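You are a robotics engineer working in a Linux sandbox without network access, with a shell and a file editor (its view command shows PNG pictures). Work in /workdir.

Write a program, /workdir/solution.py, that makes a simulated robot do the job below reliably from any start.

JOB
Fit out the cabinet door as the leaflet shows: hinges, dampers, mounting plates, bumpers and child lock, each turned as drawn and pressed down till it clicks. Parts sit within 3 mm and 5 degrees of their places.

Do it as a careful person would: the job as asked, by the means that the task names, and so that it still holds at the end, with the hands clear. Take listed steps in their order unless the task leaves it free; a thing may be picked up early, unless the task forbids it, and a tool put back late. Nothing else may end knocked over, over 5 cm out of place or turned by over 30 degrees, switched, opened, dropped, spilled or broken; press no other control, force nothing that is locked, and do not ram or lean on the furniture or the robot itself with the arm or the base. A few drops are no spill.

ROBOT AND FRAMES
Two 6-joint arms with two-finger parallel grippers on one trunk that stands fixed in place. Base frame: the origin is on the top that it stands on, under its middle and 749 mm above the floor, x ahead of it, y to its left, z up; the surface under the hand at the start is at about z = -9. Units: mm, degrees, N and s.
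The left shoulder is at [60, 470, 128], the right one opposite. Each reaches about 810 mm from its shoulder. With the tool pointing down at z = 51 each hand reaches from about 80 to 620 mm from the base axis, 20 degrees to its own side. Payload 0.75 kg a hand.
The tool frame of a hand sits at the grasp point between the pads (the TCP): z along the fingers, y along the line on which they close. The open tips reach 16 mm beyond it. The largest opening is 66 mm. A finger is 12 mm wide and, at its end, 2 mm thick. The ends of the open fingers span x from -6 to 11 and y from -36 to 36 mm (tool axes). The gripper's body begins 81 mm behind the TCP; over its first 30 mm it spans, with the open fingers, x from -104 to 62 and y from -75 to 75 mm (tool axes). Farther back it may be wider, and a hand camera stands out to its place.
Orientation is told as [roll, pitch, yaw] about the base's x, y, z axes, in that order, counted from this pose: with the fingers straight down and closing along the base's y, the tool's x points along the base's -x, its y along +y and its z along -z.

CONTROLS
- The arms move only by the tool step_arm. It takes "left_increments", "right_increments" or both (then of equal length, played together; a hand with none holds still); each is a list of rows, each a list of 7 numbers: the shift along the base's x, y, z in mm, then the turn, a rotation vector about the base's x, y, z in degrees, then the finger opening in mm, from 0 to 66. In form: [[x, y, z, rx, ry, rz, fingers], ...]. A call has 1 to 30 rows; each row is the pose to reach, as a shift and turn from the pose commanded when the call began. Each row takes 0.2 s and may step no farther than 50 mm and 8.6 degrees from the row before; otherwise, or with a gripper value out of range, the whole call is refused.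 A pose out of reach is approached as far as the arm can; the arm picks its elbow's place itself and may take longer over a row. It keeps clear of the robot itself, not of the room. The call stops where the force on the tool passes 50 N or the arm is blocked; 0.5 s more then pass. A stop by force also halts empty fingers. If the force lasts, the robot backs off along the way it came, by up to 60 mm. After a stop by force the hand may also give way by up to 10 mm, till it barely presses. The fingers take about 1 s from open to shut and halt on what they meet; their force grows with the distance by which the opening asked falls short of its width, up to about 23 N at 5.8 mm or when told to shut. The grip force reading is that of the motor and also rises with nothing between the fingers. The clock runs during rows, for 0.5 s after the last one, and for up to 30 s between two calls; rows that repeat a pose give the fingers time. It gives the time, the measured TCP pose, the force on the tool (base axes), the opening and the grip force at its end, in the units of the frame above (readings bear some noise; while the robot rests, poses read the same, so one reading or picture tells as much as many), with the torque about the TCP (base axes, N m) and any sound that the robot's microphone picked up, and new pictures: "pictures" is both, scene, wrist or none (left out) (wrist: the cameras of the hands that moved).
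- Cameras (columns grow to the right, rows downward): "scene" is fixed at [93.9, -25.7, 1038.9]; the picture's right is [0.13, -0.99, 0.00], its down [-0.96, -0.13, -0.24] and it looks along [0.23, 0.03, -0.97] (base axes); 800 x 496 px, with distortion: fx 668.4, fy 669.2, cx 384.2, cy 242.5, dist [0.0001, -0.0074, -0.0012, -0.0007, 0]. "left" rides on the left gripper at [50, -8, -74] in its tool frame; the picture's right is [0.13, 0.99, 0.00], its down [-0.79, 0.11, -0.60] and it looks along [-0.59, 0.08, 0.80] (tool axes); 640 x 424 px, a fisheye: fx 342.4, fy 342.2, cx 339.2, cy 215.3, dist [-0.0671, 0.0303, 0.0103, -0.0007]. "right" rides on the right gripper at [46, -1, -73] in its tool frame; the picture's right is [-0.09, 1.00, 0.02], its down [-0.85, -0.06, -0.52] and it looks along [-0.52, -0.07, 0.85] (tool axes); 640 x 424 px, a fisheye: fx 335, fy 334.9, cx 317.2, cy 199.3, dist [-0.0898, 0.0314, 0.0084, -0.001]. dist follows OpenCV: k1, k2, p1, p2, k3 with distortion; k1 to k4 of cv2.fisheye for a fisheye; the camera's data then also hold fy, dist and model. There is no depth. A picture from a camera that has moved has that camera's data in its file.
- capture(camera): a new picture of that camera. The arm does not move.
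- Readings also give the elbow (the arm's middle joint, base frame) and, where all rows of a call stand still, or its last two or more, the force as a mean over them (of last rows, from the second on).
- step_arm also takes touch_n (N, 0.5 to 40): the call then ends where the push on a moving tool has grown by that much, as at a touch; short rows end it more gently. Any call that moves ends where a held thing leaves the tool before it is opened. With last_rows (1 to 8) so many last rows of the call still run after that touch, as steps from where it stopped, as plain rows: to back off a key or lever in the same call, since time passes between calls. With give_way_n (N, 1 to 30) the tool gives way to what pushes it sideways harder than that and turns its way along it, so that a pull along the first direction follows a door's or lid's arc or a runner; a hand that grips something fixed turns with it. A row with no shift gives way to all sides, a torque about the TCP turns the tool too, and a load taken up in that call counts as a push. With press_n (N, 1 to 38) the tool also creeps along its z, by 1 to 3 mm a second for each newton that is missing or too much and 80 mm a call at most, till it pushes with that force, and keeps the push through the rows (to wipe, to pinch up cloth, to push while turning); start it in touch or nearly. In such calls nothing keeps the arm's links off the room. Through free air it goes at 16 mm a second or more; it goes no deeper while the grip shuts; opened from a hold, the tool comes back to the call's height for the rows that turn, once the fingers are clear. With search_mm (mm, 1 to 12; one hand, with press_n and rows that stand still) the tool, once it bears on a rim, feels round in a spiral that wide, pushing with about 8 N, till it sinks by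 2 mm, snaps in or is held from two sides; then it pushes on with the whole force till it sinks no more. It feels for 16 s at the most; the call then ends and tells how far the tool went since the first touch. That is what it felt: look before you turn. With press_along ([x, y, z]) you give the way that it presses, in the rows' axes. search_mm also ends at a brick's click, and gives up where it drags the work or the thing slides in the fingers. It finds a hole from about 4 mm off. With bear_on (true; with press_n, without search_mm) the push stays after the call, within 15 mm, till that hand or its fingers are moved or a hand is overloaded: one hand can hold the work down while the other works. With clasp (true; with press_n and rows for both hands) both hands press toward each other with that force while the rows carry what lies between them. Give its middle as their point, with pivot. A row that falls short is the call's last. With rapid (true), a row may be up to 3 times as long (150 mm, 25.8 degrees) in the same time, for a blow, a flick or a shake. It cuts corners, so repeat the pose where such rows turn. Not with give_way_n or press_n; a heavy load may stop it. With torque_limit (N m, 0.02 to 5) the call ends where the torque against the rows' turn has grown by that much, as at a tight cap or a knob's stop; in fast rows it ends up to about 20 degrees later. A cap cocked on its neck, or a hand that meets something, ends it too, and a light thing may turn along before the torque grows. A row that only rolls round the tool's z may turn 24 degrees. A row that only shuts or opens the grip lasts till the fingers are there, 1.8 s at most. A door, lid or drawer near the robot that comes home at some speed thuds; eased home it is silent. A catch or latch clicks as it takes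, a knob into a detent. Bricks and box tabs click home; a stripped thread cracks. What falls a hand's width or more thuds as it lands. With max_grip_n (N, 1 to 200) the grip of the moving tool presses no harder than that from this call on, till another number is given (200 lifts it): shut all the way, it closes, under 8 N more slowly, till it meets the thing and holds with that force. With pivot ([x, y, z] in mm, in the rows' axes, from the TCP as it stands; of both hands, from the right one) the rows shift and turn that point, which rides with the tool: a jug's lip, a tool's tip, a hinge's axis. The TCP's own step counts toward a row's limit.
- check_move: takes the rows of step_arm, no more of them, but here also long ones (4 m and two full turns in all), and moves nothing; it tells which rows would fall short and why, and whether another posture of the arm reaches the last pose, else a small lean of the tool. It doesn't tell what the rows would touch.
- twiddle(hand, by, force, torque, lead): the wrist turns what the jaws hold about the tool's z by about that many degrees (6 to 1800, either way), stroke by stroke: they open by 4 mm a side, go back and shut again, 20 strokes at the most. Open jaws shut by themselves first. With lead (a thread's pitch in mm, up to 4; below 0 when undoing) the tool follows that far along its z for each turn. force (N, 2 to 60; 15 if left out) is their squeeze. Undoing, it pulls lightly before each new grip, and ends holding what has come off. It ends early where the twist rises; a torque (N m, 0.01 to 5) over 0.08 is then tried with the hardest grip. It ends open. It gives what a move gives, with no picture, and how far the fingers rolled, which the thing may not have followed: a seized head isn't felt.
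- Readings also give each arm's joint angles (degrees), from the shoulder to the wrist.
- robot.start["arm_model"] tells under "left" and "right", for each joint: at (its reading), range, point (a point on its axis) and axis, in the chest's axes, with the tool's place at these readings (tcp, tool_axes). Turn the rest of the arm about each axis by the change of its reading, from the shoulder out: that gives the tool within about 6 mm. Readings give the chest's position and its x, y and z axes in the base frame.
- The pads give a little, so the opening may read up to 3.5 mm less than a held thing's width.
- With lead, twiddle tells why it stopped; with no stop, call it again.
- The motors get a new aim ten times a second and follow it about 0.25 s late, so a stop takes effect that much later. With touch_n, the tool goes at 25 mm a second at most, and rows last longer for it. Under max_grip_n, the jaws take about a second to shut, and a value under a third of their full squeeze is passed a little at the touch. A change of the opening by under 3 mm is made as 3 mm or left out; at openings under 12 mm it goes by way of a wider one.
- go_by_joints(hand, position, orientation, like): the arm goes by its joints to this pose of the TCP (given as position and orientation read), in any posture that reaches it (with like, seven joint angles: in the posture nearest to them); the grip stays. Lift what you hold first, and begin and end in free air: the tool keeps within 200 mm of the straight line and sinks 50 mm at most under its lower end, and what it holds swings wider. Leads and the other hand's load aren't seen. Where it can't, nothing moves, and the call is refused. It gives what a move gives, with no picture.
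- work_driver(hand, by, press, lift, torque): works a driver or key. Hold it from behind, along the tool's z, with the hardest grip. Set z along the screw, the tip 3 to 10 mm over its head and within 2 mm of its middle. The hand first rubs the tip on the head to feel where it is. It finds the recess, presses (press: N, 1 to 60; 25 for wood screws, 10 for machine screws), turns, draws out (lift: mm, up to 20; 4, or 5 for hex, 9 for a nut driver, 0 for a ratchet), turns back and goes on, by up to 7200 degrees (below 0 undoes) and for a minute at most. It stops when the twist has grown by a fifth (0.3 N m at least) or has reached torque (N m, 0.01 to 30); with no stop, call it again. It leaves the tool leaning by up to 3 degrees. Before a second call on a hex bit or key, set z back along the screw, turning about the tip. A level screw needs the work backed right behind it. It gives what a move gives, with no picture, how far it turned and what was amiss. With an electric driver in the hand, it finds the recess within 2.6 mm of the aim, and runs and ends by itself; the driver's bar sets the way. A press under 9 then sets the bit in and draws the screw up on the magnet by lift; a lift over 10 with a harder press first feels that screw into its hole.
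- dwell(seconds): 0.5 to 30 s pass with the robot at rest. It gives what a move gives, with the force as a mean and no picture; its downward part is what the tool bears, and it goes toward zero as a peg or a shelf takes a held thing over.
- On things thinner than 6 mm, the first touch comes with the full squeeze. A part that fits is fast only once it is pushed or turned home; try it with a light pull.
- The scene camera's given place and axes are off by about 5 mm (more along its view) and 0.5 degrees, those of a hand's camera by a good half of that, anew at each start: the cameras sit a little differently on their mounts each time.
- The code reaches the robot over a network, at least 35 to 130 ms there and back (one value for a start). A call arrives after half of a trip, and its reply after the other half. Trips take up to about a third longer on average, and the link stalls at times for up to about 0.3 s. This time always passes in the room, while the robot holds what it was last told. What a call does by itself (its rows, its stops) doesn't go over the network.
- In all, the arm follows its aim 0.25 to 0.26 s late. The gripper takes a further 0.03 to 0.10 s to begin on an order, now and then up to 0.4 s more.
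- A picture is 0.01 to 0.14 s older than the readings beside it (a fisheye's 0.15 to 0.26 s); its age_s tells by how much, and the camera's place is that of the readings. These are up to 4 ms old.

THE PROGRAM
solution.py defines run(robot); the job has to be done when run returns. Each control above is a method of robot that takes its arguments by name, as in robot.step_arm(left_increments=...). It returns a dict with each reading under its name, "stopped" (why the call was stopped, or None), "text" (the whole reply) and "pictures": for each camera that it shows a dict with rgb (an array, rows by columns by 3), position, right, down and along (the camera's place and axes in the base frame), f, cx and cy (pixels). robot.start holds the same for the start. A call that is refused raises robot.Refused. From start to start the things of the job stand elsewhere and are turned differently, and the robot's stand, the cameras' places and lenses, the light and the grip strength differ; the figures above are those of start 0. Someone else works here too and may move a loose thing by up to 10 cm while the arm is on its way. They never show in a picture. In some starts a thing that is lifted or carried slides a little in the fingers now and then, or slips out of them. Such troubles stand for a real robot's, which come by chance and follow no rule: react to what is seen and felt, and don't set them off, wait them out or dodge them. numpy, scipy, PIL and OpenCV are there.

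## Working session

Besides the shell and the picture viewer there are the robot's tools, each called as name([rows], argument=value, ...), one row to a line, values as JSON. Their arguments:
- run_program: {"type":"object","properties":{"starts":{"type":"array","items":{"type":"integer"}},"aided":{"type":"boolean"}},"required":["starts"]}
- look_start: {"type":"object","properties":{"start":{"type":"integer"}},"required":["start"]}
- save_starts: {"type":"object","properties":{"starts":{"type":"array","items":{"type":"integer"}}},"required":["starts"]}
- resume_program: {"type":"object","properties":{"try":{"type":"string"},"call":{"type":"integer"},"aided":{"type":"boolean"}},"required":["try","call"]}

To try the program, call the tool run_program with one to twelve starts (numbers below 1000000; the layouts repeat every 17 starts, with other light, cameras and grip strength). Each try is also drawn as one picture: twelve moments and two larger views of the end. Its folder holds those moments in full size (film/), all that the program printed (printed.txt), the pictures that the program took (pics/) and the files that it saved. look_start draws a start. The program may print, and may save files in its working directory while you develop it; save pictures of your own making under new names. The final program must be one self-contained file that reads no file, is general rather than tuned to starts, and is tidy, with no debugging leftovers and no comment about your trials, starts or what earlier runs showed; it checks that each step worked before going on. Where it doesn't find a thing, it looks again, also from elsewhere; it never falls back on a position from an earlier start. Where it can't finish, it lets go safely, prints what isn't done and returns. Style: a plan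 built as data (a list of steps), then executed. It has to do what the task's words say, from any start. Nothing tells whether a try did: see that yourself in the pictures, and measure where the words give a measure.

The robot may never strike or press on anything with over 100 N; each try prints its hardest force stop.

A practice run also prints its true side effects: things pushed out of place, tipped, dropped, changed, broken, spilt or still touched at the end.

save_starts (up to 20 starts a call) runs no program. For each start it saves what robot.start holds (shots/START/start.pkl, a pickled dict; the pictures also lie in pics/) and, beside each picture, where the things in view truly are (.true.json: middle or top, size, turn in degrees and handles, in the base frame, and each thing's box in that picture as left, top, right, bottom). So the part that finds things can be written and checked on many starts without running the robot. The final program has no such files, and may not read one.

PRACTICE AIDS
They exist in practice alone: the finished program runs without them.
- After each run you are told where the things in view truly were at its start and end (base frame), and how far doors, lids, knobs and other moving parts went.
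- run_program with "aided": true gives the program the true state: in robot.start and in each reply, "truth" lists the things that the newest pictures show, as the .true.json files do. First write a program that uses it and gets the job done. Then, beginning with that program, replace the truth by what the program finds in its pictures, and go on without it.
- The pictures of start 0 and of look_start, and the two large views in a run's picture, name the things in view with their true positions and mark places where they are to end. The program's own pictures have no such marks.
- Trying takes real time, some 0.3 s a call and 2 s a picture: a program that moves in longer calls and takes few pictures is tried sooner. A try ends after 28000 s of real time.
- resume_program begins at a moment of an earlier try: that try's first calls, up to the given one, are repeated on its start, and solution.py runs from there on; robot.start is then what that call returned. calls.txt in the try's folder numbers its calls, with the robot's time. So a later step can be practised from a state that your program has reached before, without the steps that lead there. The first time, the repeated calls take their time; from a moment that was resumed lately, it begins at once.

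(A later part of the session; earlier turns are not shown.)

```bash
cd /workdir && cat src/10_geometry.py src/20_solids.py src/30_models.py
```

```text
import itertools
from dataclasses import dataclass, field

import cv2
import numpy as np
from scipy.spatial import ConvexHull
from scipy.spatial.transform import Rotation

# ---------------------------------------------------------------- geometry

X, Y, Z = np.eye(3)


def unit(v):
    return v / np.maximum(np.linalg.norm(v, axis=-1, keepdims=True), 1e-12)


def turn(axis, degrees):
    """Rotation matrix about an axis."""
    return cv2.Rodrigues(np.asarray(axis, float) * np.radians(degrees))[0]


def rotvec(rotation):
    """Rotation vector, in radians."""
    return Rotation.from_matrix(rotation).as_rotvec()


def angle(a, b):
    """Degrees between two directions."""
    return np.degrees(np.arccos(np.clip(unit(a) @ unit(b), -1, 1)))


def pose(rotation=None, position=(0, 0, 0)):
    result = np.eye(4)
    if rotation is not None:
        result[:3, :3] = rotation
    result[:3, 3] = position
    return result


def inverse(T):
    return pose(T[:3, :3].T, -T[:3, :3].T @ T[:3, 3])


def apply(T, points):
    return np.asarray(points, float) @ T[:3, :3].T + T[:3, 3]


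def shifted(T, offset):
    return pose(T[:3, :3], T[:3, 3] + offset)


def nudged(T, step):
    """T shifted (mm) and turned (radians) along its own axes."""
    return T @ pose(cv2.Rodrigues(np.asarray(step[3:6], float))[0], step[:3])


def offset_of(T, base):
    """The step that nudges base into T."""
    relative = inverse(base) @ T
    return np.r_[relative[:3, 3], rotvec(relative[:3, :3])]


def apart(A, B):
    """Millimetres and degrees between two poses."""
    step = offset_of(A, B)
    return np.linalg.norm(step[:3]), np.degrees(np.linalg.norm(step[3:]))


def heading(T):
    return np.degrees(np.arctan2(T[1, 0], T[0, 0]))


def stiffness(mm, degrees, axes=np.eye(3)):
    """Information matrix of a pose known to so many mm and degrees along the rows of axes."""
    weights = 1 / np.r_[np.ones(3) * mm, np.radians(np.ones(3) * degrees)] ** 2
    both = np.kron(np.eye(2), axes)
    return both.T @ np.diag(weights) @ both


# ---------------------------------------------------------------- solids

class Solid:
    """A convex piece of a thing; bevel is the radius of its edges."""

    def __init__(self, points, material, bevel=0.0):
        self.hull = ConvexHull(np.asarray(points, float))
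        self.points = self.hull.points[self.hull.vertices]
        self.planes = np.unique(self.hull.equations.round(5), axis=0)
        self.material = material
        self.bevel = bevel

    def distance(self, points):
        """Lower bound of the distance to the solid, negative inside."""
        return (points @ self.planes[:, :3].T + self.planes[:, 3]).max(-1)

    def hides(self, points, eye, margin):
        """Whether the solid, grown by margin, lies between each point and the eye."""
        start = points @ self.planes[:, :3].T + self.planes[:, 3] - margin
        rate = (eye - points) @ self.planes[:, :3].T
        crossing = -start / np.where(abs(rate) < 1e-9, 1e-9, rate)
        enter = np.where(rate <= -1e-9, crossing, 0).max(1)
        leave = np.where(rate > -1e-9, crossing, 1).min(1)
        return leave > enter

    def edges(self):
        """Ends and adjoining face normals of each edge."""
        hull = self.hull
        for face, neighbours in enumerate(hull.neighbors):
            for corner, other in enumerate(neighbours):
                first, second = hull.equations[[face, other], :3]
                if other > face and first @ second < 0.9999:
                    yield (*hull.points[np.delete(hull.simplices[face], corner)], first, second)


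def box(x, y, z, material, bevel=0.0, chamfer=0.0):
    low, high = np.array([sorted(x), sorted(y), sorted(z)], float).T
    insets = chamfer * (1 - np.eye(3))
    corners = [c for inset in insets for c in itertools.product(*zip(low + inset, high - inset))]
    return Solid(np.unique(corners, axis=0), material, bevel)


def circle(centre, radius, normal=Z, count=32):
    a = np.linspace(0, 2 * np.pi, count, endpoint=False)[:, None]
    return np.asarray(centre, float) + radius * (np.cos(a) * X + np.sin(a) * np.cross(normal, X))


def rectangle(x, y, z):
    return np.array([(x[0], y[0], z), (x[1], y[0], z), (x[1], y[1], z), (x[0], y[1], z)], float)


def rod(start, end, radius, material, bevel=0.0, chamfer=0.0):
    """A cylinder, chamfered at its end."""
    start, end = np.array(start, float), np.array(end, float)
    axis = unit(end - start)
    count = 32 if radius > 6 else 16
    rings = [(start, radius), (end - chamfer * axis, radius), (end, radius - chamfer)]
    points = np.vstack([circle(centre, r, axis, count) for centre, r in rings])
    return Solid(np.unique(points.round(6), axis=0), material, bevel)


class Shape:
    """Convex solids and flat marks (outline, normal, material), sampled along their edges."""

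    def __init__(self, solids, marks=(), spacing=1.0, scale=1.0):
        self.solids = [Solid(s.points * scale, s.material, s.bevel * scale) for s in solids]
        self.marks = [(loop * scale, normal, material) for loop, normal, material in marks]
        self.corners = np.vstack([s.points for s in self.solids])
        self.centre = (self.corners.min(0) + self.corners.max(0)) / 2
        self.radius = np.linalg.norm(self.corners - self.centre, axis=1).max()
        samples = [self._exposed(solid, spacing) for solid in self.solids]
        for loop, normal, _ in self.marks:
            sides = [(a, b, normal, normal) for a, b in zip(loop, np.roll(loop, -1, axis=0))]
            samples.append(self._sample(sides, spacing, 0.0))
        table = np.vstack(samples)
        self.points, self.tangents, self.first, self.second = (table[:, i:i + 3] for i in (0, 3, 6, 9))
        self.lengths, self.bevels = table[:, 12], table[:, 13]
        bend = (self.first * self.second).sum(1)
        self.flat = bend > 0.99999
        self.sharp = self.flat | (bend < 0.8)

    @staticmethod
    def _sample(edges, spacing, bevel):
        rows = []
        for a, b, first, second in edges:
            length = np.linalg.norm(b - a)
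            count = max(1, round(length / spacing))
            points = a + (np.arange(count)[:, None] + 0.5) / count * (b - a)
            common = np.r_[(b - a) / length, first, second, length / count, bevel]
            rows.append(np.c_[points, np.tile(common, (count, 1))])
        return np.vstack(rows)

    def _exposed(self, solid, spacing):
        """Edge samples of a solid, without those that are buried or run flush into another."""
        table = self._sample(solid.edges(), spacing, solid.bevel)
        points, first, second = table[:, :3], table[:, 6:9], table[:, 9:12]

        def buried(probes):
            inside = [other.distance(probes) < 0 for other in self.solids if other is not solid]
            return np.any(inside + [np.zeros(len(probes), bool)], axis=0)

        outer, one, two = (buried(points + 0.15 * unit(way)) for way in (first + second, first - second, second - first))
        crease = outer & (one != two)
        table[crease, 13] = 0
        return table[crease | ~(outer | one | two)]

    def distance(self, points):
        return np.min([solid.distance(points) for solid in self.solids], axis=0)

    def hides(self, points, eye, margin):
        return np.any([solid.hides(points, eye, margin) for solid in self.solids], axis=0)

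    def outline(self, eye):
        """Indices and places of the edge samples seen from eye, and which of them are contours."""
        sight = unit(eye - self.points)
        first, second = (sight * self.first).sum(1), (sight * self.second).sum(1)
        contour = (first > 0) != (second > 0)
        index = np.flatnonzero(contour | (self.sharp & (np.minimum(first, second) > 0.12)))
        index = index[~self.hides(self.points[index] + 0.4 * sight[index], eye, -0.04)]
        first, second = self.first[index], self.second[index]
        middle = (first + second) / (1 + (first * second).sum(1, keepdims=True))
        across = unit(np.cross(self.tangents[index], sight[index]))
        across *= np.sign((across * middle).sum(1, keepdims=True))
        outward = np.where(contour[index, None], across, unit(middle))
        return index, self.points[index] + self.bevels[index, None] * (outward - middle), contour[index]


# ---------------------------------------------------------------- the things, in mm at nominal size

DOOR_TOP, BOARD_TOP = 21.0, 24.0
CUP_BORES = [(-90.0, 92.5), (90.0, 92.5)]
BUMPER_BORES = [(-132.0, -98.0), (132.0, -98.0)]
LOCK_BORE = (0.0, -85.0)


def bores(holes, height):
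    return [(circle((x, y, height), r, count=32 if r > 6 else 16), Z, "hole") for x, y, r in holes]


def hinge_holes(x, y):
    return [(x, y, 17.3), (x - 22.5, y - 9.5, 3.7), (x + 22.5, y - 9.5, 3.7)]


def lock_holes(x, y):
    return [(x - 16, y, 4.8), (x + 16, y, 2.7)]


def door_model():
    """Origin on the table under its middle; the hinges sit along +y."""
    solids = [box((-150, 150), (-115, 115), (2, 16), "white")]
    for side in (-1, 1):
        solids += [box((-150, 150), (side * 58, side * 115), (16, DOOR_TOP), "white"),
                   box((side * 93.1, side * 150), (-58, 58), (16, DOOR_TOP), "white")]
    holes = lock_holes(*LOCK_BORE) + [(x, y, 2.4) for x, y in BUMPER_BORES]
    holes += [hole for centre in CUP_BORES for hole in hinge_holes(*centre)]
    return solids, bores(holes, DOOR_TOP) + [(rectangle((-35, 35), (-14, 10), 16), Z, "blue")]


def board_model():
    solids = [box((-90, 90), (-110, 110), (2, BOARD_TOP), "wood"),
              box((33, 51), (-12.3, 2.5), (BOARD_TOP, 36), "wood")]
    holes = [(-50, -5, 8.8), (-50, -75, 3.2)]
    return solids, bores(holes, BOARD_TOP) + [(rectangle((36, 48), (-9.3, -0.5), 36), Z, "hole")]


def hinge_model():
    """Origin under the flange, on the cup's axis; the arm's channel faces +y."""
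    wing = [circle((x, y, z), 7, count=16) for x in (-24, 24) for y in (-11.9, -6.9) for z in (0, 2)]
    solids = [rod((0, 0, 0), (0, 0, -11), 17.2, "steel", chamfer=1.2),
              rod((0, 0, 0), (0, 0, 2), 18.3, "steel"),
              Solid(np.vstack(wing), "steel"),
              box((-6.8, 6.8), (3.2, 13.2), (2, 10.8), "grey"),
              box((-8.9, 8.9), (3.0, 16.6), (10.8, 64.6), "steel", 0.8),
              box((-8.9, 8.9), (16.6, 22.3), (17, 21.7), "steel", 0.5)]
    marks = [(rectangle((-6.4, 6.4), (-14.3, -3.5), 2), Z, "hole")]
    marks += [(circle((0, 3, z), 3.2, -Y, 16), -Y, "hole") for z in (34.7, 53.1)]
    for side in (-1, 1):
        solids += [rod((side * 22.5, -9.5, 0), (side * 22.5, -9.5, -10.2), 3.7, "steel", chamfer=0.8),
                   box((side * 6.1, side * 8.9), (16.6, 22.3), (21.7, 66), "steel", 0.5)]
        marks.append((circle((side * 22.5, -9.5, 2.5), 3.7, Z, 16), Z, "steel"))
    return solids, marks


def damper_model():
    """Origin under the middle of the body; the plunger points along +y."""
    solids = [box((-11.9, 11.9), (-8.95, 8.95), (0, 19.2), "grey", chamfer=2.5),
              box((-6, 6), (-2.9, 6.9), (-7.4, 0), "grey", 0.6),
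              rod((0, 8.95, 13.4), (0, 12.5, 13.4), 3.9, "orange", 0.5)]
    return solids, [(rectangle((-4.1, 4.1), (0.85, 8.15), 19.3), Z, "orange")]


def plate_model():
    """Origin under the stem; the dowels point along +y."""
    solids = [box((-5.35, 5.35), (-3.7, 3.7), (0, 52), "steel", 0.7),
              box((-24.8, 24.8), (3.7, 6.3), (22.2, 42.2), "steel", 0.7)]
    solids += [rod((x, 6.3, 32.2), (x, 16.6, 32.2), 4, "white", chamfer=0.8) for x in (-16, 16)]
    return solids, []


def bumper_model():
    """Origin under the head."""
    return [rod((0, 0, 0), (0, 0, 9), 6.9, "brown", chamfer=0.8),
            rod((0, 0, 0), (0, 0, -8), 2.45, "brown", chamfer=0.9)], []


def lock_model():
    """Origin under the middle of the body; the hook points along -y."""
    hook = [(x, y, z) for x in (-7.8, 7.8) for y, z in ((1.9, 30), (-10.7, 30), (-2.1, 40), (1.9, 40))]
    return [box((-23, 23), (-13, 13), (0, 16), "white", chamfer=2.6),
            rod((-16, 0, 0), (-16, 0, -10), 4.7, "white", chamfer=0.9),
            rod((16, 0, 0), (16, 0, -10), 2.7, "white", chamfer=0.9),
            box((-7.8, 7.8), (-2.1, 1.9), (16, 30), "red"), Solid(hook, "red")], []


FINGER_SECTIONS = [(15.85, -1.57, 8.42, -0.05, 1.7), (-42, -22.4, 19.8, 5.76, 27.5),
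                   (-51, -26, 28, 6.6, 31.5), (-66, -28, 30, 8, 34)]


def finger_pair(gap, sections):
    """A stretch of both fingers in the tool frame; a section is z, two x and two distances from the opening."""
    return [Solid([(x, 0.2 + side * (gap / 2 + y), z) for z, x0, x1, y0, y1 in sections
                   for x in (x0, x1) for y in (y0, y1)], "black") for side in (-1, 1)]


def fingers(gap):
    return finger_pair(gap, FINGER_SECTIONS[:2])


def finger_roots(gap):
    return finger_pair(gap, FINGER_SECTIONS[1:])
```

```bash
cd /workdir && cat src/40_vision.py src/50_kinematics.py
```

```text
# ---------------------------------------------------------------- pictures

class View:
    """A fisheye picture with the camera's pose; screens are (shape, pose, margin) that block the sight."""

    def __init__(self, picture, camera, screens=()):
        self.rgb = np.asarray(picture["rgb"])
        self.focal = np.array([picture["f"], picture["fy"]])
        self.middle = np.array([picture["cx"], picture["cy"]])
        self.distortion = np.r_[np.asarray(picture["dist"], float)[3::-1], 1]
        self.camera = camera
        self.screens = list(screens)
        self.smooth = cv2.GaussianBlur(self.rgb.astype(np.float32), (0, 0), 0.7)
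        self.grain = 0.3 + 1.5 * np.median(abs(self.rgb - self.smooth))
        self.field = self._lit_field()

    def _lit_field(self):
        """The pixels inside the lens's image circle."""
        _, labels = cv2.connectedComponents((self.smooth.max(2) < 12).astype(np.uint8))
        corners = labels[[0, 0, -1, -1], [0, -1, 0, -1]]
        dark = np.isin(labels, corners[corners > 0]).astype(np.uint8)
        return cv2.dilate(dark, np.ones((21, 21), np.uint8)) == 0

    @property
    def eye(self):
        return self.camera[:3, 3]

    def project(self, points):
        local = (points - self.eye) @ self.camera[:3, :3]
        radius = np.maximum(np.hypot(local[..., 0], local[..., 1]), 1e-9)
        theta = np.minimum(np.arctan2(radius, local[..., 2]), 1.6)
        bent = theta * np.polyval(self.distortion, theta ** 2)
        return self.middle + self.focal * local[..., :2] * (bent / radius)[..., None]

    def rays(self, pixels):
        flat = (np.asarray(pixels, float) - self.middle) / self.focal
        bent = theta = np.maximum(np.linalg.norm(flat, axis=-1, keepdims=True), 1e-9)
        for _ in range(8):
            theta = bent / np.polyval(self.distortion, theta ** 2)
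        return np.concatenate([flat / bent * np.sin(theta), np.cos(theta)], -1) @ self.camera[:3, :3].T

    def on_plane(self, pixels, height):
        rays = self.rays(pixels)
        return self.eye + rays * (height - self.eye[2]) / np.minimum(rays[..., 2:], -1e-3)

    def sees(self, points, border=4):
        """Which points lie in the picture and behind no screen."""
        pixels = self.project(points).round().astype(int)
        size = np.array(self.field.shape[::-1])
        seen = ((pixels >= border) & (pixels < size - border)).all(1)
        seen[seen] = self.field[pixels[seen, 1], pixels[seen, 0]]
        for shape, T, margin in self.screens:
            back = inverse(T)
            seen[seen] = ~shape.hides(apply(back, points[seen]), apply(back, self.eye), margin)
        return seen

    def colours(self, pixels):
        """Colours at a two-dimensional array of pixel positions."""
        return cv2.remap(self.smooth, pixels.astype(np.float32), None, cv2.INTER_LINEAR,
                         borderMode=cv2.BORDER_REPLICATE)


class Trace:
    """The visible edges of a shape in one view, and the picture's edges beside them."""

    def __init__(self, shape, T, view, reach):
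        self.view = view
        index, points, contour = shape.outline(apply(inverse(T), view.eye))
        seen = view.sees(apply(T, points))
        self.index, self.points, self.contour = index[seen], points[seen], contour[seen]
        self.pixels = view.project(apply(T, self.points))
        along = view.project(apply(T, self.points + 0.1 * shape.tangents[self.index])) - self.pixels
        span = np.linalg.norm(along, axis=1) * 10 * shape.lengths[self.index]
        self.weights = np.minimum(span, 6) / 6 * np.where(self.contour | shape.flat[self.index], 1, 0.4)
        self.normals = unit(along)[:, ::-1] * (1, -1)
        if len(self.points):
            self._search(unit(along), int(reach))

    def _search(self, along, reach):
        """Finds the strongest edges on each sample's normal that run the way the model's does."""
        steps = np.arange(-reach - 2, reach + 3)
        line = self.pixels[:, None] + steps[:, None] * self.normals[:, None]
        before, centre, after = (self.view.colours(line + side * along[:, None]) for side in (-1.5, 0, 1.5))
        profile = (before + centre + after) / 3
        across = np.linalg.norm(profile[:, 2:] - profile[:, :-2], axis=2) / 2
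        lengthwise = np.linalg.norm(after - before, axis=2)[:, 2:-2] / 3
        left, peak, right = across[:, :-2], across[:, 1:-1], across[:, 2:]
        floor = 0.025 * profile[:, 2:-2].mean(2) + 0.8 * self.view.grain
        strength = peak ** 2 / (peak ** 2 + floor ** 2 + 4 * lengthwise ** 2) * ((peak >= left) & (peak > right))
        place = steps[2:-2] + np.clip(0.5 * (right - left) / np.maximum(2 * peak - left - right, 1e-6), -0.5, 0.5)
        best = np.argsort(-strength, axis=1)[:, :4]
        self.strengths = np.take_along_axis(strength, best, 1)
        self.places = np.take_along_axis(place, best, 1)

    def moved(self, T):
        """Pixels by which each sample has moved along its normal at another pose."""
        return ((self.view.project(apply(T, self.points)) - self.pixels) * self.normals).sum(1)

    def match(self, moved, width):
        """Distance to each sample's best edge, and how well that edge agrees (0 to 1)."""
        errors = self.places - moved[:, None]
        merits = self.strengths / (1 + (errors / width) ** 2) ** 2
        rows, best = np.arange(len(errors)), merits.argmax(1)
        return errors[rows, best], merits[rows, best]

    def jacobian(self, T):
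        """Motion of the samples for a nudge of the pose."""
        places = apply(T, self.points)
        slope = np.stack([((self.view.project(places + 0.05 * axis) - self.pixels) * self.normals).sum(1) / 0.05
                          for axis in T[:3, :3].T], 1)
        return np.c_[slope, np.cross(self.points, slope)]


@dataclass
class Fit:
    pose: np.ndarray
    score: float = 0.0        # share of the visible edges that the pictures confirm
    support: float = 0.0      # amount of confirmed edge
    information: np.ndarray = field(default_factory=lambda: np.zeros((6, 6)))


def fit_shape(shape, T, views, prior, reaches=(10, 6, 3, 2), anchor=None):
    """Moves a shape until its edges lie on those of the pictures; prior ties it to anchor."""
    anchor = T if anchor is None else anchor
    for reach in reaches:
        traces = [t for t in (Trace(shape, T, view, reach) for view in views) if len(t.points)]
        if not traces:
            return Fit(T)
        slopes = np.vstack([trace.jacobian(T) for trace in traces])
        weights = np.concatenate([trace.weights for trace in traces])
        for width in np.maximum(reach * np.array([1.0, 0.8, 0.6, 0.5]), 1.5):
            errors, merits = np.hstack([trace.match(trace.moved(T), width) for trace in traces])
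            weighted = slopes.T * (weights * merits / (0.4 * width) ** 2)
            information = weighted @ slopes
            T = nudged(T, np.linalg.solve(information + prior, weighted @ errors - prior @ offset_of(T, anchor)))
    support = weights @ np.concatenate([trace.match(trace.moved(T), 2.0)[1] for trace in traces])
    return Fit(T, support / (weights.sum() + 1), support, information)


# ---------------------------------------------------------------- arm model and its calibration

SIDES = {"left": -1.0, "right": 1.0}
TOOL_DOWN = np.diag([-1.0, 1.0, -1.0])


def read_tool(reply, side):
    rotation = Rotation.from_euler("xyz", reply[side + "_orientation"], degrees=True).as_matrix()
    return pose(rotation @ TOOL_DOWN, reply[side + "_position"])


class Linkage:
    """The six joints of one arm (degrees), with the elbow up and the wrist bent downward."""

    UPPER, FORE, HAND, CRANK = 305.9, 300.0, 199.8, 11.3
    LOW = np.array([-100, -45, 27, -125, 14, -168.0])
    HIGH = np.array([120, 66, 160, 125, 119, 168.0])

    def __init__(self, side):
        self.sign = SIDES[side]
        self.shoulder = np.array([60, -470 * self.sign, 128.0])

    def chain(self, q):
        """The tool's pose, and a point and the direction of each joint's axis."""
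        waist = turn(Z, self.sign * q[0])
        elbow = self.shoulder + waist @ turn(Y, q[1] + self.CRANK)[:, 2] * self.UPPER
        forearm = waist @ turn(Y, q[1] + q[2]) @ turn(Z, self.sign * q[3])
        wrist = elbow + forearm[:, 2] * self.FORE
        hand = forearm @ turn(Y, q[4]) @ turn(Z, self.sign * q[5])
        points = [self.shoulder, self.shoulder, elbow, wrist, wrist, wrist]
        axes = [self.sign * Z, waist[:, 1], waist[:, 1], self.sign * forearm[:, 2], forearm[:, 1], self.sign * hand[:, 2]]
        return pose(hand, wrist + hand[:, 2] * self.HAND), np.array(points), np.array(axes)

    def tool(self, q):
        return self.chain(q)[0]

    def jacobian(self, q, point=(0, 0, 0)):
        """Millimetres and degrees that a point of the tool moves for a degree of each joint."""
        T, points, axes = self.chain(q)
        return np.c_[np.radians(np.cross(axes, apply(T, point) - points)), axes].T

    def joints(self, T):
        wrist = T[:3, 3] - T[:3, 2] * self.HAND - self.shoulder
        reach = np.clip(np.linalg.norm(wrist), 50, self.UPPER + self.FORE - 1e-6)
        waist = np.degrees(np.arctan2(wrist[1], wrist[0]))
        bend = np.degrees(np.arccos((reach ** 2 - self.UPPER ** 2 - self.FORE ** 2) / (2 * self.UPPER * self.FORE)))
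        lift = np.degrees(np.arccos((reach ** 2 + self.UPPER ** 2 - self.FORE ** 2) / (2 * self.UPPER * reach)))
        upper = angle(wrist, Z) - lift
        hand = (turn(Z, waist) @ turn(Y, upper + bend)).T @ T[:3, :3]
        roll, pitch, spin = np.degrees([np.arctan2(hand[1, 2], hand[0, 2]), np.arccos(np.clip(hand[2, 2], -1, 1)),
                                        np.arctan2(hand[2, 1], -hand[2, 0])])
        return np.array([self.sign * waist, upper - self.CRANK, bend + self.CRANK,
                         self.sign * roll, pitch, self.sign * spin])

    def margin(self, q):
        """Degrees left to the nearest limit."""
        return min((q - self.LOW).min(), (self.HIGH - q).min())


@dataclass
class Sighting:
    """A slab's pose in a hand camera, measured at one posture and assumed scale."""
    side: str
    joints: np.ndarray
    slab: str
    relative: np.ndarray
    scale: float
    information: np.ndarray
    linear: tuple = None


class Calibration:
    """Least-squares estimate of the arms' errors, the things' scale and the slabs' places on the table."""

    def __init__(self, start):
        self.blocks, self.sightings = {}, []
        self.values, self.expected, self.spreads = np.zeros((3, 0))
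        self.linkages = {side: Linkage(side) for side in SIDES}
        self.mounts = {}
        for side in SIDES:
            picture = start["pictures"][side]
            axes = Rotation.from_matrix(np.array([picture[k] for k in ("right", "down", "along")]).T).as_matrix()
            self.mounts[side] = inverse(read_tool(start, side)) @ pose(axes, picture["position"])
            self.declare(side + " joints", np.zeros(6), [1.5, 1.5, 1.5, 3, 3, 4])
            self.declare(side + " stand", np.zeros(5), [2, 2, 2, 0.006, 0.006])
            self.declare(side + " mount", np.zeros(6), [0.2, 0.2, 0.4, 0.002, 0.002, 0.001])
        self.declare("table", [-5], [15])
        self.declare("scale", [1], [0.06])

    def declare(self, name, expected, spreads):
        self.blocks[name] = np.arange(len(expected)) + len(self.values)
        self.values = np.r_[self.values, expected]
        self.expected = np.r_[self.expected, expected]
        self.spreads = np.r_[self.spreads, spreads]

    def __getitem__(self, name):
        return self.values[self.blocks[name]]

    def stand(self, side):
        shoulder, error = self.linkages[side].shoulder, self[side + " stand"]
        return nudged(pose(None, shoulder), np.r_[error, 0]) @ pose(None, -shoulder)

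    def tool(self, side, joints):
        """The tool's true pose at these joint readings."""
        return self.stand(side) @ self.linkages[side].tool(joints + self[side + " joints"])

    def joints(self, side, T):
        """The joint readings that put the tool truly at T."""
        return self.linkages[side].joints(inverse(self.stand(side)) @ T) - self[side + " joints"]

    def mount(self, side):
        return nudged(np.eye(4), self[side + " mount"]) @ self.mounts[side]

    def slab(self, name):
        x, y, yaw = self[name]
        return pose(turn(Z, yaw), (x, y, self["table"][0]))

    def _error(self, sighting):
        camera = self.tool(sighting.side, sighting.joints) @ self.mount(sighting.side)
        seen = pose(sighting.relative[:3, :3], sighting.relative[:3, 3] * self["scale"][0] / sighting.scale)
        return offset_of(self.slab(sighting.slab), camera @ seen)

    def _linearise(self, sighting):
        names = [sighting.side + end for end in (" joints", " stand", " mount")] + ["table", "scale", sighting.slab]
        index = np.concatenate([self.blocks[name] for name in names])
        error, columns = self._error(sighting), []
        for i in index:
            self.values[i] += 1e-4
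            columns.append((self._error(sighting) - error) / 1e-4)
            self.values[i] -= 1e-4
        slopes = np.array(columns).T
        sighting.linear = index, slopes, error - slopes @ self.values[index]

    def add(self, side, joints, slab, camera, fit, scale):
        lever = apply(inverse(fit.pose), camera[:3, 3])
        carry = np.block([[np.eye(3), np.cross(np.eye(3), lever)], [np.zeros((3, 3)), np.eye(3)]])
        noise = carry @ np.linalg.inv(stiffness(0.25, 0.08)) @ carry.T
        information = fit.information @ np.linalg.inv(np.eye(6) + noise @ fit.information)
        self.sightings.append(Sighting(side, joints, slab, inverse(camera) @ fit.pose, scale, information))
        early = sum(s.side == side for s in self.sightings) <= 12
        for robust in (False, True, True):
            for sighting in self.sightings[0 if early else -1:]:
                self._linearise(sighting)
            self._solve(robust)

    def _solve(self, robust):
        matrix, vector = np.diag(self.spreads ** -2), self.expected * self.spreads ** -2
        for sighting in self.sightings:
            index, slopes, constant = sighting.linear
            error = slopes @ self.values[index] + constant
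            weighted = slopes.T @ sighting.information / (1 + robust * (error @ sighting.information @ error) / 20)
            matrix[np.ix_(index, index)] += weighted @ slopes
            vector[index] -= weighted @ constant
        self.values = np.linalg.solve(matrix, vector)
```

```bash
cd /workdir && cat dev/lib.py dev/base0.py dev/pfit.py dev/c1.py dev/vw.py; echo ------; cat solution.py | tail -n 80
```

```text
import glob, pickle, json, time, sys
for _f in sorted(glob.glob('/workdir/src/*.py')):
    exec(compile(open(_f).read(), _f, 'exec'))
from vw import sheet
np.set_printoptions(precision=2, suppress=True, linewidth=170)
def snap(run, i): return pickle.load(open(f'/workdir/runs/{run}/snap{i:03d}.pkl', 'rb'))
def campose(c): 
    return pose(Rotation.from_matrix(np.array([c['right'], c['down'], c['along']]).T).as_matrix(), c['position'])
def ortho(v, T, x, y, res=2):
    U, V = np.meshgrid(np.arange(x[0], x[1], 1 / res), np.arange(y[1], y[0], -1 / res))
    uv = v.project(apply(T, np.stack([U, V, 0 * U], -1))).astype(np.float32)
    return cv2.remap(v.rgb, uv, None, cv2.INTER_CUBIC)
def overlay(v, items, n=400, around=None, half=None, gamma=.7):
    P = []
    for sh, T in items:
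        idx, pts, c = sh.outline(apply(inverse(T), v.eye)); W = apply(T, pts); P.append(v.project(W[v.sees(W)]))
    if around is None:
        A = v.project(apply(items[0][1], items[0][0].corners))
        around = (A.min(0) + A.max(0)) / 2; half = half or (A.max(0) - A.min(0)).max() * .62
    k = n / (2 * half); M = np.array([[k, 0, n / 2 - k * around[0]], [0, k, n / 2 - k * around[1]]])
    im = cv2.warpAffine(v.rgb, M, (n, n), flags=cv2.INTER_CUBIC); im = (255 * (im / 255.) ** gamma).astype(np.uint8)
    for p, col in zip(P, [(0, 255, 0), (0, 200, 255), (255, 255, 0), (255, 0, 255)] * 9):
        for q in p @ M[:, :2].T + M[:, 2]: cv2.circle(im, tuple(int(a) for a in (q * 16).round()), 8, col, -1, cv2.LINE_AA, 4)
    return im
def full(v, items, n=640): return overlay(v, items, n, (320, 212), 320)[int(n * 108 / 640):int(n * 532 / 640)]
def toolpose(st, h): return pose(Rotation.from_euler('xyz', st[h + '_orientation'], degrees=True).as_matrix() @ np.diag([-1., 1, -1]), st[h + '_position'])
def grid(im, x, y, res, step=10):
    for a in range(int(np.ceil(x[0] / step)) * step, x[1], step): cv2.line(im, (int((a - x[0]) * res), 0), (int((a - x[0]) * res), 9999), (0, 255, 0) if a == 0 else (90, 140, 90), 1)
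    for a in range(int(np.ceil(y[0] / step)) * step, y[1], step): cv2.line(im, (0, int((y[1] - a) * res)), (9999, int((y[1] - a) * res)), (0, 255, 0) if a == 0 else (90, 140, 90), 1)
    return im
import numpy as np, cv2, pickle, time
from scipy.spatial.transform import Rotation as Rot
R0 = np.diag([-1., 1., -1.])
def tool_R(rpy): return Rot.from_euler('xyz', rpy, degrees=True).as_matrix() @ R0
class Bot:
    def __init__(s, robot):
        s.r = robot; s.last = robot.start; s.gap = {'left': 66., 'right': 66.}; s.n = 0
    def pose(s, h):
        return np.array(s.last[h + '_position']), tool_R(s.last[h + '_orientation'])
    def move(s, h, p, R, gap=None, step=40, hold=0, **kw):
        p0, Ra = s.pose(h)
        if gap is not None: s.gap[h] = gap
        d = np.array(p, float) - p0; w = Rot.from_matrix(R @ Ra.T).as_rotvec(degrees=True)
        n = int(max(1, np.ceil(np.linalg.norm(d) / step), np.ceil(np.linalg.norm(w) / 8)))
        rows = [[*map(float, d * (i + 1) / n), *map(float, w * (i + 1) / n), s.gap[h]] for i in range(n)]
        rows += [rows[-1]] * hold
        s.last = s.r.step_arm(**{h + '_increments': rows}, **kw)
        if s.last['stopped']: print('STOP', s.last['stopped'])
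        return s.last
    def rel(s, h, d, w=(0,0,0), gap=None, n=1, hold=0, **kw):
        if gap is not None: s.gap[h] = gap
        d=np.array(d,float); w=np.array(w,float)
        rows = [[*map(float, d * (i + 1) / n), *map(float, w * (i + 1) / n), s.gap[h]] for i in range(n)]
        rows += [rows[-1]] * hold
        s.last = s.r.step_arm(**{h + '_increments': rows}, **kw)
        if s.last['stopped']: print('STOP', s.last['stopped'])
        return s.last
    def snap(s, cam, tag=''):
        r = s.r.capture(camera=cam)
        r = dict(r); r['state'] = {k: v for k, v in s.last.items() if k != 'pictures'}
        pickle.dump(r, open(f'snap{s.n:03d}.pkl', 'wb')); s.n += 1
        return r
SIDE = {'left': -1., 'right': 1.}
def shoulder(h): return np.array([60., -470. * SIDE[h], 128.1])
L1, L2, L3, OFF = 305.9, 300., 199.8, 11.27
def Rz(a): return Rot.from_euler('z', a, degrees=True).as_matrix()
def Ry(a): return Rot.from_euler('y', a, degrees=True).as_matrix()
def Rx(a): return Rot.from_euler('x', a, degrees=True).as_matrix()
def ik(h, p, R):
    w = np.asarray(p) - R[:, 2] * L3 - shoulder(h)
    d = np.linalg.norm(w)
    if d > 603 or d < 120: return None
    q1 = np.degrees(np.arctan2(w[1], w[0]))
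    bend = np.degrees(np.arccos((d * d - L1 * L1 - L2 * L2) / (2 * L1 * L2)))
    a = np.degrees(np.arctan2(np.hypot(w[0], w[1]), w[2]) - np.arccos((d * d + L1 * L1 - L2 * L2) / (2 * d * L1)))
    M = (Rz(q1) @ Ry(a + bend)).T @ R
    q4, q5, q6 = Rot.from_matrix(M).as_euler('ZYZ', degrees=True)
    s = SIDE[h]
    return np.array([s * q1, a - OFF, bend + OFF, s * q4, q5, s * q6])
def fk(h, q):
    s = SIDE[h]
    A = Rz(s * q[0]); e = shoulder(h) + A @ Ry(q[1] + OFF)[:, 2] * L1
    B = A @ Ry(q[1] + q[2]); w = e + B[:, 2] * L2
    R = B @ Rz(s * q[3]) @ Ry(q[4]) @ Rz(s * q[5])
    return w + R[:, 2] * L3, R
LO = np.array([-170, -100, 12, -170, 12, -170.]); HI = np.array([170, 68, 165, 170, 122, 170.])
def ok(q): return q is not None and (q > LO).all() and (q < HI).all()
def joints(b, h): return np.array(b.last[h + '_joint angles'])[[0, 1, 3, 4, 5, 6]]
def jmove(b, h, qs):
    q = joints(b, h); poses = []
    for q1 in qs:
        n = 1
        while True:
            ps = [fk(h, q + (q1 - q) * i / n) for i in range(n + 1)]
            if all(np.linalg.norm(a[0] - c[0]) < 45 and Rot.from_matrix(a[1] @ c[1].T).magnitude() < np.radians(8.2) for a, c in zip(ps, ps[1:])): break
            n += 1
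        if not poses: poses = [ps[0]]
        poses += ps[1:]; q = q1
    while len(poses) > 1:
        p0, Ra = poses[0]
        rows = [[*map(float, p - p0), *map(float, Rot.from_matrix(R @ Ra.T).as_rotvec(degrees=True)), b.gap[h]] for p, R in poses[1:31]]
        b.last = b.r.step_arm(**{h + '_increments': rows})
        if b.last['stopped']: print('STOP', b.last['stopped']); return
        poses = poses[30:]
def gripper_pts():
    P = [(x, y, z) for x in (-104, -60, -20, 20, 62) for y in (-75, -35, 0, 35, 75) for z in (-81, -130) if abs(y) < 40 or abs(x) < 30]
    P += [(x, y, z) for x in (-8, 11) for y in (-38, 38) for z in (16, -10, -40)] + [(55, 0, -68)]
    return np.array(P, float)
def clearance(p, R, truth):
    G = gripper_pts() @ R.T + p; best = G[:, 2].min() + 5
    for t in truth:
        L = (G - t['centre']) @ Rz(t['yaw']); sz = np.array(t['size']) / 2
        if t['tilt'] > 5: sz = np.array([sz.max(), sz.max(), (t['foot_top_z'][1] - t['foot_top_z'][0]) / 2])
        best = min(best, np.linalg.norm(np.maximum(abs(L) - sz, 0), axis=1).min())
    return best
def tour(b, h, c, truth, size, tilts=(20, -5, -35), azs=range(0, 360, 60)):
    views = []
    for tilt in tilts:
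        for az in azs:
            R = Rz(az + tilt) @ tool_R([0, tilt, 0])
            for dist in range(int(10 + size * .6), 140, 10):
                p = c - R @ np.array([22 + size * .1, 0, dist])
                q = ik(h, p, R); qh = ik(h, p + [0, 0, 70], R)
                if ok(q) and ok(qh) and clearance(p, R, truth) > 20: views.append((q, qh)); break
    views.sort(key=lambda v: v[0][5] + v[0][3])
    for q, qh in views:
        jmove(b, h, [qh, q]); b.last = b.r.dwell(seconds=0.5); b.snap(h); jmove(b, h, [qh])
    return len(views)
def all_truth(b):
    T = {}
    for t in b.r.start['truth'] + b.last.get('truth', []): T[(t['name'], tuple(t['centre']))] = t
    for h, y in (('left', 400), ('right', -400)):
        jmove(b, h, [ik(h, [230, y, 260], tool_R([0, 10, 0]))])
    for c in ('left', 'right', 'scene'):
        for t in b.snap(c)['truth']: T[(t['name'], tuple(t['centre']))] = t
    return list(T.values())
from lib import *
from scipy.spatial import cKDTree
def param_fit(make, P, free, obs, reaches=(6,4,3,2,2), sig=2.0, verbose=True):
    """obs: list of dict(T, prior, anchor, items=[(key, view)]); make(P,key)->Shape. Joint fit of P and poses."""
    P = dict(P); P0 = dict(P); n = len(free)
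    for reach in reaches:
        keys = {k for o in obs for k, _ in o['items']}
        base = {k: make(P, k) for k in keys}
        var = [{k: make({**P, f: P[f] + .1}, k) for k in keys} for f in free]
        H = np.eye(n) / sig ** 2; g = -np.array([P[f] - P0[f] for f in free]) / sig ** 2; keep = []; sc = []
        for o in obs:
            T = o['T']; Js = []; es = []; ws = []; w0 = []
            for k, v in o['items']:
                t = Trace(base[k], T, v, reach)
                if len(t.points) < 5: continue
                e, m = t.match(t.moved(T), max(1.5, reach * .7)); Jp = t.jacobian(T)[:, :6]; cols = []
                sh = base[k]; feat = lambda s: np.c_[s.points, 3 * unit(s.first + s.second)]
                for vs in var:
                    s2 = vs[k]
                    if not hasattr(s2, 'd'):
                        d, j = cKDTree(feat(s2)).query(feat(sh)); dd = s2.points[j] - sh.points
                        dd -= s2.tangents[j] * (dd * s2.tangents[j]).sum(1, keepdims=True); dd[np.linalg.norm(dd, axis=1) > .3] = 0; s2.d = dd
                    cols.append((Jp[:, :3] * s2.d[t.index]).sum(1) / .1)
                Js.append(np.c_[Jp, np.array(cols).T]); es.append(e); ws.append(t.weights * m); w0.append(t.weights)
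            if not Js: keep.append(None); continue
            J = np.vstack(Js); e = np.concatenate(es); w = np.concatenate(ws); o['score'] = w.sum() / np.concatenate(w0).sum(); sc.append(o['score'])
            A = (J.T * w) @ J; b = (J.T * w) @ e; A[:6, :6] += o['prior']; b[:6] -= o['prior'] @ offset_of(T, o['anchor'])
            Ai = np.linalg.inv(A[:6, :6]); H += A[6:, 6:] - A[6:, :6] @ Ai @ A[:6, 6:]; g += b[6:] - A[6:, :6] @ Ai @ b[:6]; keep.append((Ai, A[:6, 6:], b[:6]))
        d = np.linalg.solve(H, g)
        for f, x in zip(free, d): P[f] += x
        for o, k in zip(obs, keep):
            if k: o['T'] = nudged(o['T'], k[0] @ (k[2] - k[1] @ d))
    sd = np.sqrt(np.diag(np.linalg.inv(H)))
    if verbose: print('score %.3f' % np.mean(sc), ' '.join(f'{f}={P[f]:.2f}({s:.2f})' for f, s in zip(free, sd)))
    return P
def finger_shape(P, gap):
    S = []
    for s in (-1, 1):
        pts = [(x, s * (gap / 2 + P['g'] + y), P['zt']) for x in (P['x0'], P['x1']) for y in (0, P['t'])] + [(x, s * (gap / 2 + P['g2'] + y), -42) for x in (P['x2'], P['x3']) for y in (0, P['w'])]
        S.append(Solid(pts, 'black'))
    sh = Shape(S, spacing=1.); sh.lengths[sh.points[:, 2] < -38] = 0
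    return sh
DP=dict(H=21,rx=93,ry=58,rd=6,cx=90,cy=92.5,cr=17.5,dx=22.5,dy=83,dr=4,bx=132,by=-98,br=2.5,lx=16,ly=-85,l1=5,l2=2.5,tx0=-35,tx1=35,ty0=-16,ty1=8,W=115)
def door_shape(P,s):
    g=type('G',(),P); H=g.H
    S=[box((-150,150),(-g.W,g.W),(0,H-g.rd),'white')]
    for k in (-1,1): S+=[box((-150,150),(k*g.ry,k*g.W),(H-g.rd,H),'white'),box((k*g.rx,k*150),(-g.ry,g.ry),(H-g.rd,H),'white')]
    holes=[(-g.lx,g.ly,g.l1),(g.lx,g.ly,g.l2)]
    for k in (-1,1): holes+=[(k*g.cx,g.cy,g.cr),(k*g.cx-g.dx,g.dy,g.dr),(k*g.cx+g.dx,g.dy,g.dr),(k*g.bx,g.by,g.br)]
    M=[(circle((x,y,H),r,count=32 if r>6 else 16),Z,'hole') for x,y,r in holes]+[(rectangle((g.tx0,g.tx1),(g.ty0,g.ty1),H-g.rd),Z,'blue')]
    return Shape(S,M,4.,s)
SCREEN=Shape(fingers(66)+finger_roots(66),spacing=10)
def mount_of(d,h,gap=66):
    c=d['pictures'][h]; M=inverse(toolpose(d.get('state',d),h))@campose(c); v=View(c,M)
    sh=Shape(fingers(gap)); sh.lengths[sh.points[:,2]<-38]=0
    f=max([fit_shape(sh,pose(None,(dx,dy,0)),[v],stiffness(4,.4),(20,12,6,3,2),anchor=np.eye(4)) for dx in (-4,0,4) for dy in (-4,0,4)],key=lambda f:f.score)
    return inverse(f.pose)@M
def coarse(sh,T,v,span=40,step=2):
    """best image shift -> pose turned about the eye"""
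    t=Trace(sh,T,v,int(span*1.42)); g=np.arange(-span,span+1,step); D=np.array(np.meshgrid(g,g)).reshape(2,-1).T
    sc=[t.weights@t.match(t.normals@d,4.)[1] for d in D]; d=D[np.argmax(sc)]
    m=t.pixels.mean(0); a,b=v.rays(m),v.rays(m+d); R=cv2.Rodrigues(np.cross(a,b))[0]
    return pose(R,v.eye-R@v.eye)@T
DP.update(rd=5,ty0=-14,ty1=10,cr=17.3,dr=3.7,br=2.4,l1=4.7,l2=2.6)
BP=dict(H=21,dx=-50,dy=-5,dr=9,bx=-50,by=-75,br=3,hx=42,hy=-5,hw=8.5,hd=7.5,iw=5.5,id=4.5,HH=36,W=90,D=110)
def board_shape(P,s):
    g=type('G',(),P); H=g.H
    S=[box((-g.W,g.W),(-g.D,g.D),(0,H),'wood'),box((g.hx-g.hw,g.hx+g.hw),(g.hy-g.hd,g.hy+g.hd),(H,g.HH),'wood')]
    M=[(circle((g.dx,g.dy,H),g.dr),Z,'hole'),(circle((g.bx,g.by,H),g.br,count=16),Z,'hole'),(rectangle((g.hx-g.iw,g.hx+g.iw),(g.hy-g.id,g.hy+g.id),g.HH),Z,'hole')]
    return Shape(S,M,3.,s)
DP.update(H=19); BP.update(H=22,hy=-4.5,hw=8,hd=8)
from pfit import *
obs=[];dobs=[]
for run,st,n in (('005_start2',2,141),('005_start14',14,155)):
  start=pickle.load(open(f'../shots/{st}/start.pkl','rb')); cal=Calibration(start)
  for h in SIDES: cal.mounts[h]=mount_of(start,h)
  TR={}
  for i in range(3):
    for t in snap(run,i)['truth']: TR[t['name']]=t
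  t=TR['bored cabinet door']; s=round((t['size'][0]+t['size'][1])/530,4)
  slabs={}
  for k,t in TR.items():
    if 'bored' in k or 'board' in k:
        cal.declare(k,t['centre'][:2]+[t['yaw']],[1,1,.5]); slabs[k]=door_shape(DP,s) if 'bored' in k else board_shape(BP,s)
  cal.values[cal.blocks['table']]=cal.expected[cal.blocks['table']]=TR['bored cabinet door']['foot_top_z'][0]; cal.spreads[cal.blocks['table']]=.5; cal.values[cal.blocks['scale']]=s
  data=[]
  for i in [0,1]+list(range(3,n)):
    d=snap(run,i); h=list(d['pictures'])[0]; q=cal.linkages[h].joints(read_tool(d['state'],h)); data.append((i,h,q,d['pictures'][h]))
  for i,h,q,c in data:
    T=cal.tool(h,q); v=View(c,T@cal.mount(h),[(SCREEN,T,1.)])
    for k,sh in slabs.items():
        T0=cal.slab(k)
        if Trace(sh,T0,v,2).weights.sum()<70: continue
        first=sum(x.side==h for x in cal.sightings)<6
        f=fit_shape(sh,coarse(sh,T0,v) if first else T0,[v],stiffness(10,3),(12,8,6,4,3,2),anchor=T0)
        if f.score>.5: cal.add(h,q,k,v.camera,f,s)
  E=np.array([cal._error(x)@x.information@cal._error(x) for x in cal.sightings]); print(run,len(E),np.percentile(E,[25,50,75,90]),s,cal['scale']*100,[(k,cal[k]) for k in slabs],cal['left mount'],cal['right mount'])
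  V={i:(c,cal.tool(h,q)@cal.mount(h),cal.tool(h,q)) for i,h,q,c in data}
  pickle.dump((V,float(cal['scale'][0]),float(cal['table'][0]),{k:cal.slab(k) for k in slabs}),open(f'../tmp/{run}.pkl','wb'))
  vs=[View(c,C,[(SCREEN,T,1.)]) for c,C,T in list(V.values())[::3]]
  for k in slabs: (obs if 'board' in k else dobs).append(dict(T=cal.slab(k),anchor=cal.slab(k),prior=stiffness(5,1),items=[(round(float(cal['scale'][0]),4),v) for v in vs]))
param_fit(board_shape,BP,list(BP),obs); param_fit(door_shape,DP,list(DP),dobs,(4,3,2))
import numpy as np, cv2, pickle
def proj(c, P):
    A = np.array([c['right'], c['down'], c['along']]); X = (np.asarray(P, float) - c['position']) @ A.T
    r = np.hypot(X[..., 0], X[..., 1]); th = np.arctan2(r, X[..., 2]); k = c['dist']; t2 = th * th
    s = th * (1 + t2 * (k[0] + t2 * (k[1] + t2 * (k[2] + t2 * k[3])))) / np.maximum(r, 1e-9)
    return np.stack([c['cx'] + c['f'] * s * X[..., 0], c['cy'] + c['fy'] * s * X[..., 1]], -1)
def crop(c, target, half, n=300):
    d = np.array(target, float) - c['position']; D = np.linalg.norm(d); d /= D
    r = np.cross(d, [0, 0, 1.]); r /= np.linalg.norm(r); dn = np.cross(d, r)
    g = np.linspace(-half, half, n); U, V = np.meshgrid(g, g)
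    uv = proj(c, np.array(target) + U[..., None] * r + V[..., None] * dn).astype(np.float32)
    return cv2.remap(c['rgb'], uv[..., 0], uv[..., 1], cv2.INTER_CUBIC)
def load(run, i):
    d = pickle.load(open(f'/workdir/runs/{run}/snap{i:03d}.pkl', 'rb')); return list(d['pictures'].values())[0]
def sheet(ims, cols, path='/workdir/tmp/m.png', labels=None, gamma=1):
    ims = [np.ascontiguousarray(i) for i in ims]
    if gamma != 1: ims = [(255 * (i / 255.) ** gamma).astype(np.uint8) for i in ims]
    if labels is not None:
        for i, l in zip(ims, labels): cv2.putText(i, str(l), (3, 14), 0, .5, (0, 255, 0), 1)
    ims = ims + [np.zeros_like(ims[0])] * (-len(ims) % cols)
    cv2.imwrite(path, np.vstack([np.hstack(ims[i:i + cols]) for i in range(0, len(ims), cols)])[..., ::-1])
------
        return pose(turn(Z, yaw), (x, y, self["table"][0]))

    def _error(self, sighting):
        camera = self.tool(sighting.side, sighting.joints) @ self.mount(sighting.side)
        seen = pose(sighting.relative[:3, :3], sighting.relative[:3, 3] * self["scale"][0] / sighting.scale)
        return offset_of(self.slab(sighting.slab), camera @ seen)

    def _linearise(self, sighting):
        names = [sighting.side + end for end in (" joints", " stand", " mount")] + ["table", "scale", sighting.slab]
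        index = np.concatenate([self.blocks[name] for name in names])
        error, columns = self._error(sighting), []
        for i in index:
            self.values[i] += 1e-4
            columns.append((self._error(sighting) - error) / 1e-4)
            self.values[i] -= 1e-4
        slopes = np.array(columns).T
        sighting.linear = index, slopes, error - slopes @ self.values[index]

    def add(self, side, joints, slab, camera, fit, scale):
        lever = apply(inverse(fit.pose), camera[:3, 3])
        carry = np.block([[np.eye(3), np.cross(np.eye(3), lever)], [np.zeros((3, 3)), np.eye(3)]])
        noise = carry @ np.linalg.inv(stiffness(0.25, 0.08)) @ carry.T
        information = fit.information @ np.linalg.inv(np.eye(6) + noise @ fit.information)
        self.sightings.append(Sighting(side, joints, slab, inverse(camera) @ fit.pose, scale, information))
        early = sum(s.side == side for s in self.sightings) <= 12
        for robust in (False, True, True):
            for sighting in self.sightings[0 if early else -1:]:
                self._linearise(sighting)
            self._solve(robust)

    def _solve(self, robust):
        matrix, vector = np.diag(self.spreads ** -2), self.expected * self.spreads ** -2
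        for sighting in self.sightings:
            index, slopes, constant = sighting.linear
            error = slopes @ self.values[index] + constant
            weighted = slopes.T @ sighting.information / (1 + robust * (error @ sighting.information @ error) / 20)
            matrix[np.ix_(index, index)] += weighted @ slopes
            vector[index] -= weighted @ constant
        self.values = np.linalg.solve(matrix, vector)


def run(robot):
    import pickle
    np.set_printoptions(precision=2,suppress=True,linewidth=150)
    log=[]; rng=np.random.default_rng(0)
    door=[t for t in robot.start['truth'] if 'bored' in t['name']][0]
    for h in SIDES:
        r=robot.go_by_joints(hand=h,position=[330,-380*SIDES[h],230],orientation=[0,0,0])
    print(r['text'])
    for h in SIDES:
        L=Linkage(h); cmd=[pose(TOOL_DOWN,[330,-380*SIDES[h],230])]
        def go(qs,tag,gap=66.,**kw):
            ps=[L.tool(q) for q in qs]
            rows=[[*map(float,T[:3,3]-cmd[0][:3,3]),*map(float,np.degrees(rotvec(T[:3,:3]@cmd[0][:3,:3].T))),gap] for T in ps]
            r=robot.step_arm(**{h+'_increments':rows},**kw); cmd[0]=ps[-1]
            if r['stopped']: print(r['stopped'])
            log.append((h,tag,qs[-1],L.joints(read_tool(r,h)),r[h+'_wrist_force']+r[h+'_ft_torque'],r[h+'_joint angles'])); return r
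        def travel(q,**kw):
            q0=L.joints(cmd[0]); return go([q0+(q-q0)*(1-np.cos(np.pi*i/25))/2 for i in range(1,26)],'travel',**kw)
        for k in range(14):
            while True:
                T=pose(turn(Z,rng.uniform(-80,80))@turn(Y,rng.uniform(-35,35))@TOOL_DOWN,[rng.uniform(200,430),-SIDES[h]*rng.uniform(30,420),rng.uniform(135,160)])
                q=L.joints(T)
                if L.margin(q)>8: break
            travel(q)
            for j in range(3):
                d=rng.choice([-1,1],6)*np.array([1.,1.3,1,1,1,1]) if j!=1 else -d
                q0=L.joints(cmd[0]); go([q0+(q+d-q0)*i/6 for i in range(1,7)],'slow')
            for j in range(1,5): go([q+d*(1+.08*j)],'tiny')
        for c in (np.array(door['centre'])+[0,-SIDES[h]*50,0],):
            for z in (150,50): travel(L.joints(pose(TOOL_DOWN,c+[0,0,z])),gap=0.)
            r=go([L.joints(pose(TOOL_DOWN,c+[0,0,48]))],'push',0.); f0=r[h+'_wrist_force'][2]
            for z in range(45,-50,-3):
                r=go([L.joints(pose(TOOL_DOWN,c+[0,0,z]))],'push',0.)
                if z%9==0: log.append((h,'pic',robot.capture(camera=h)['pictures'][h],L.joints(read_tool(r,h)),r[h+'_wrist_force']))
                if h=='right': print(z+c[2],r[h+'_position'],r[h+'_wrist_force'])
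                if abs(r[h+'_wrist_force'][2]-f0)>28: break
            travel(L.joints(pose(TOOL_DOWN,c+[0,0,150])))
        travel(L.joints(pose(TOOL_DOWN,[330,-380*SIDES[h],230])))
    pickle.dump(log,open('log.pkl','wb'))
```

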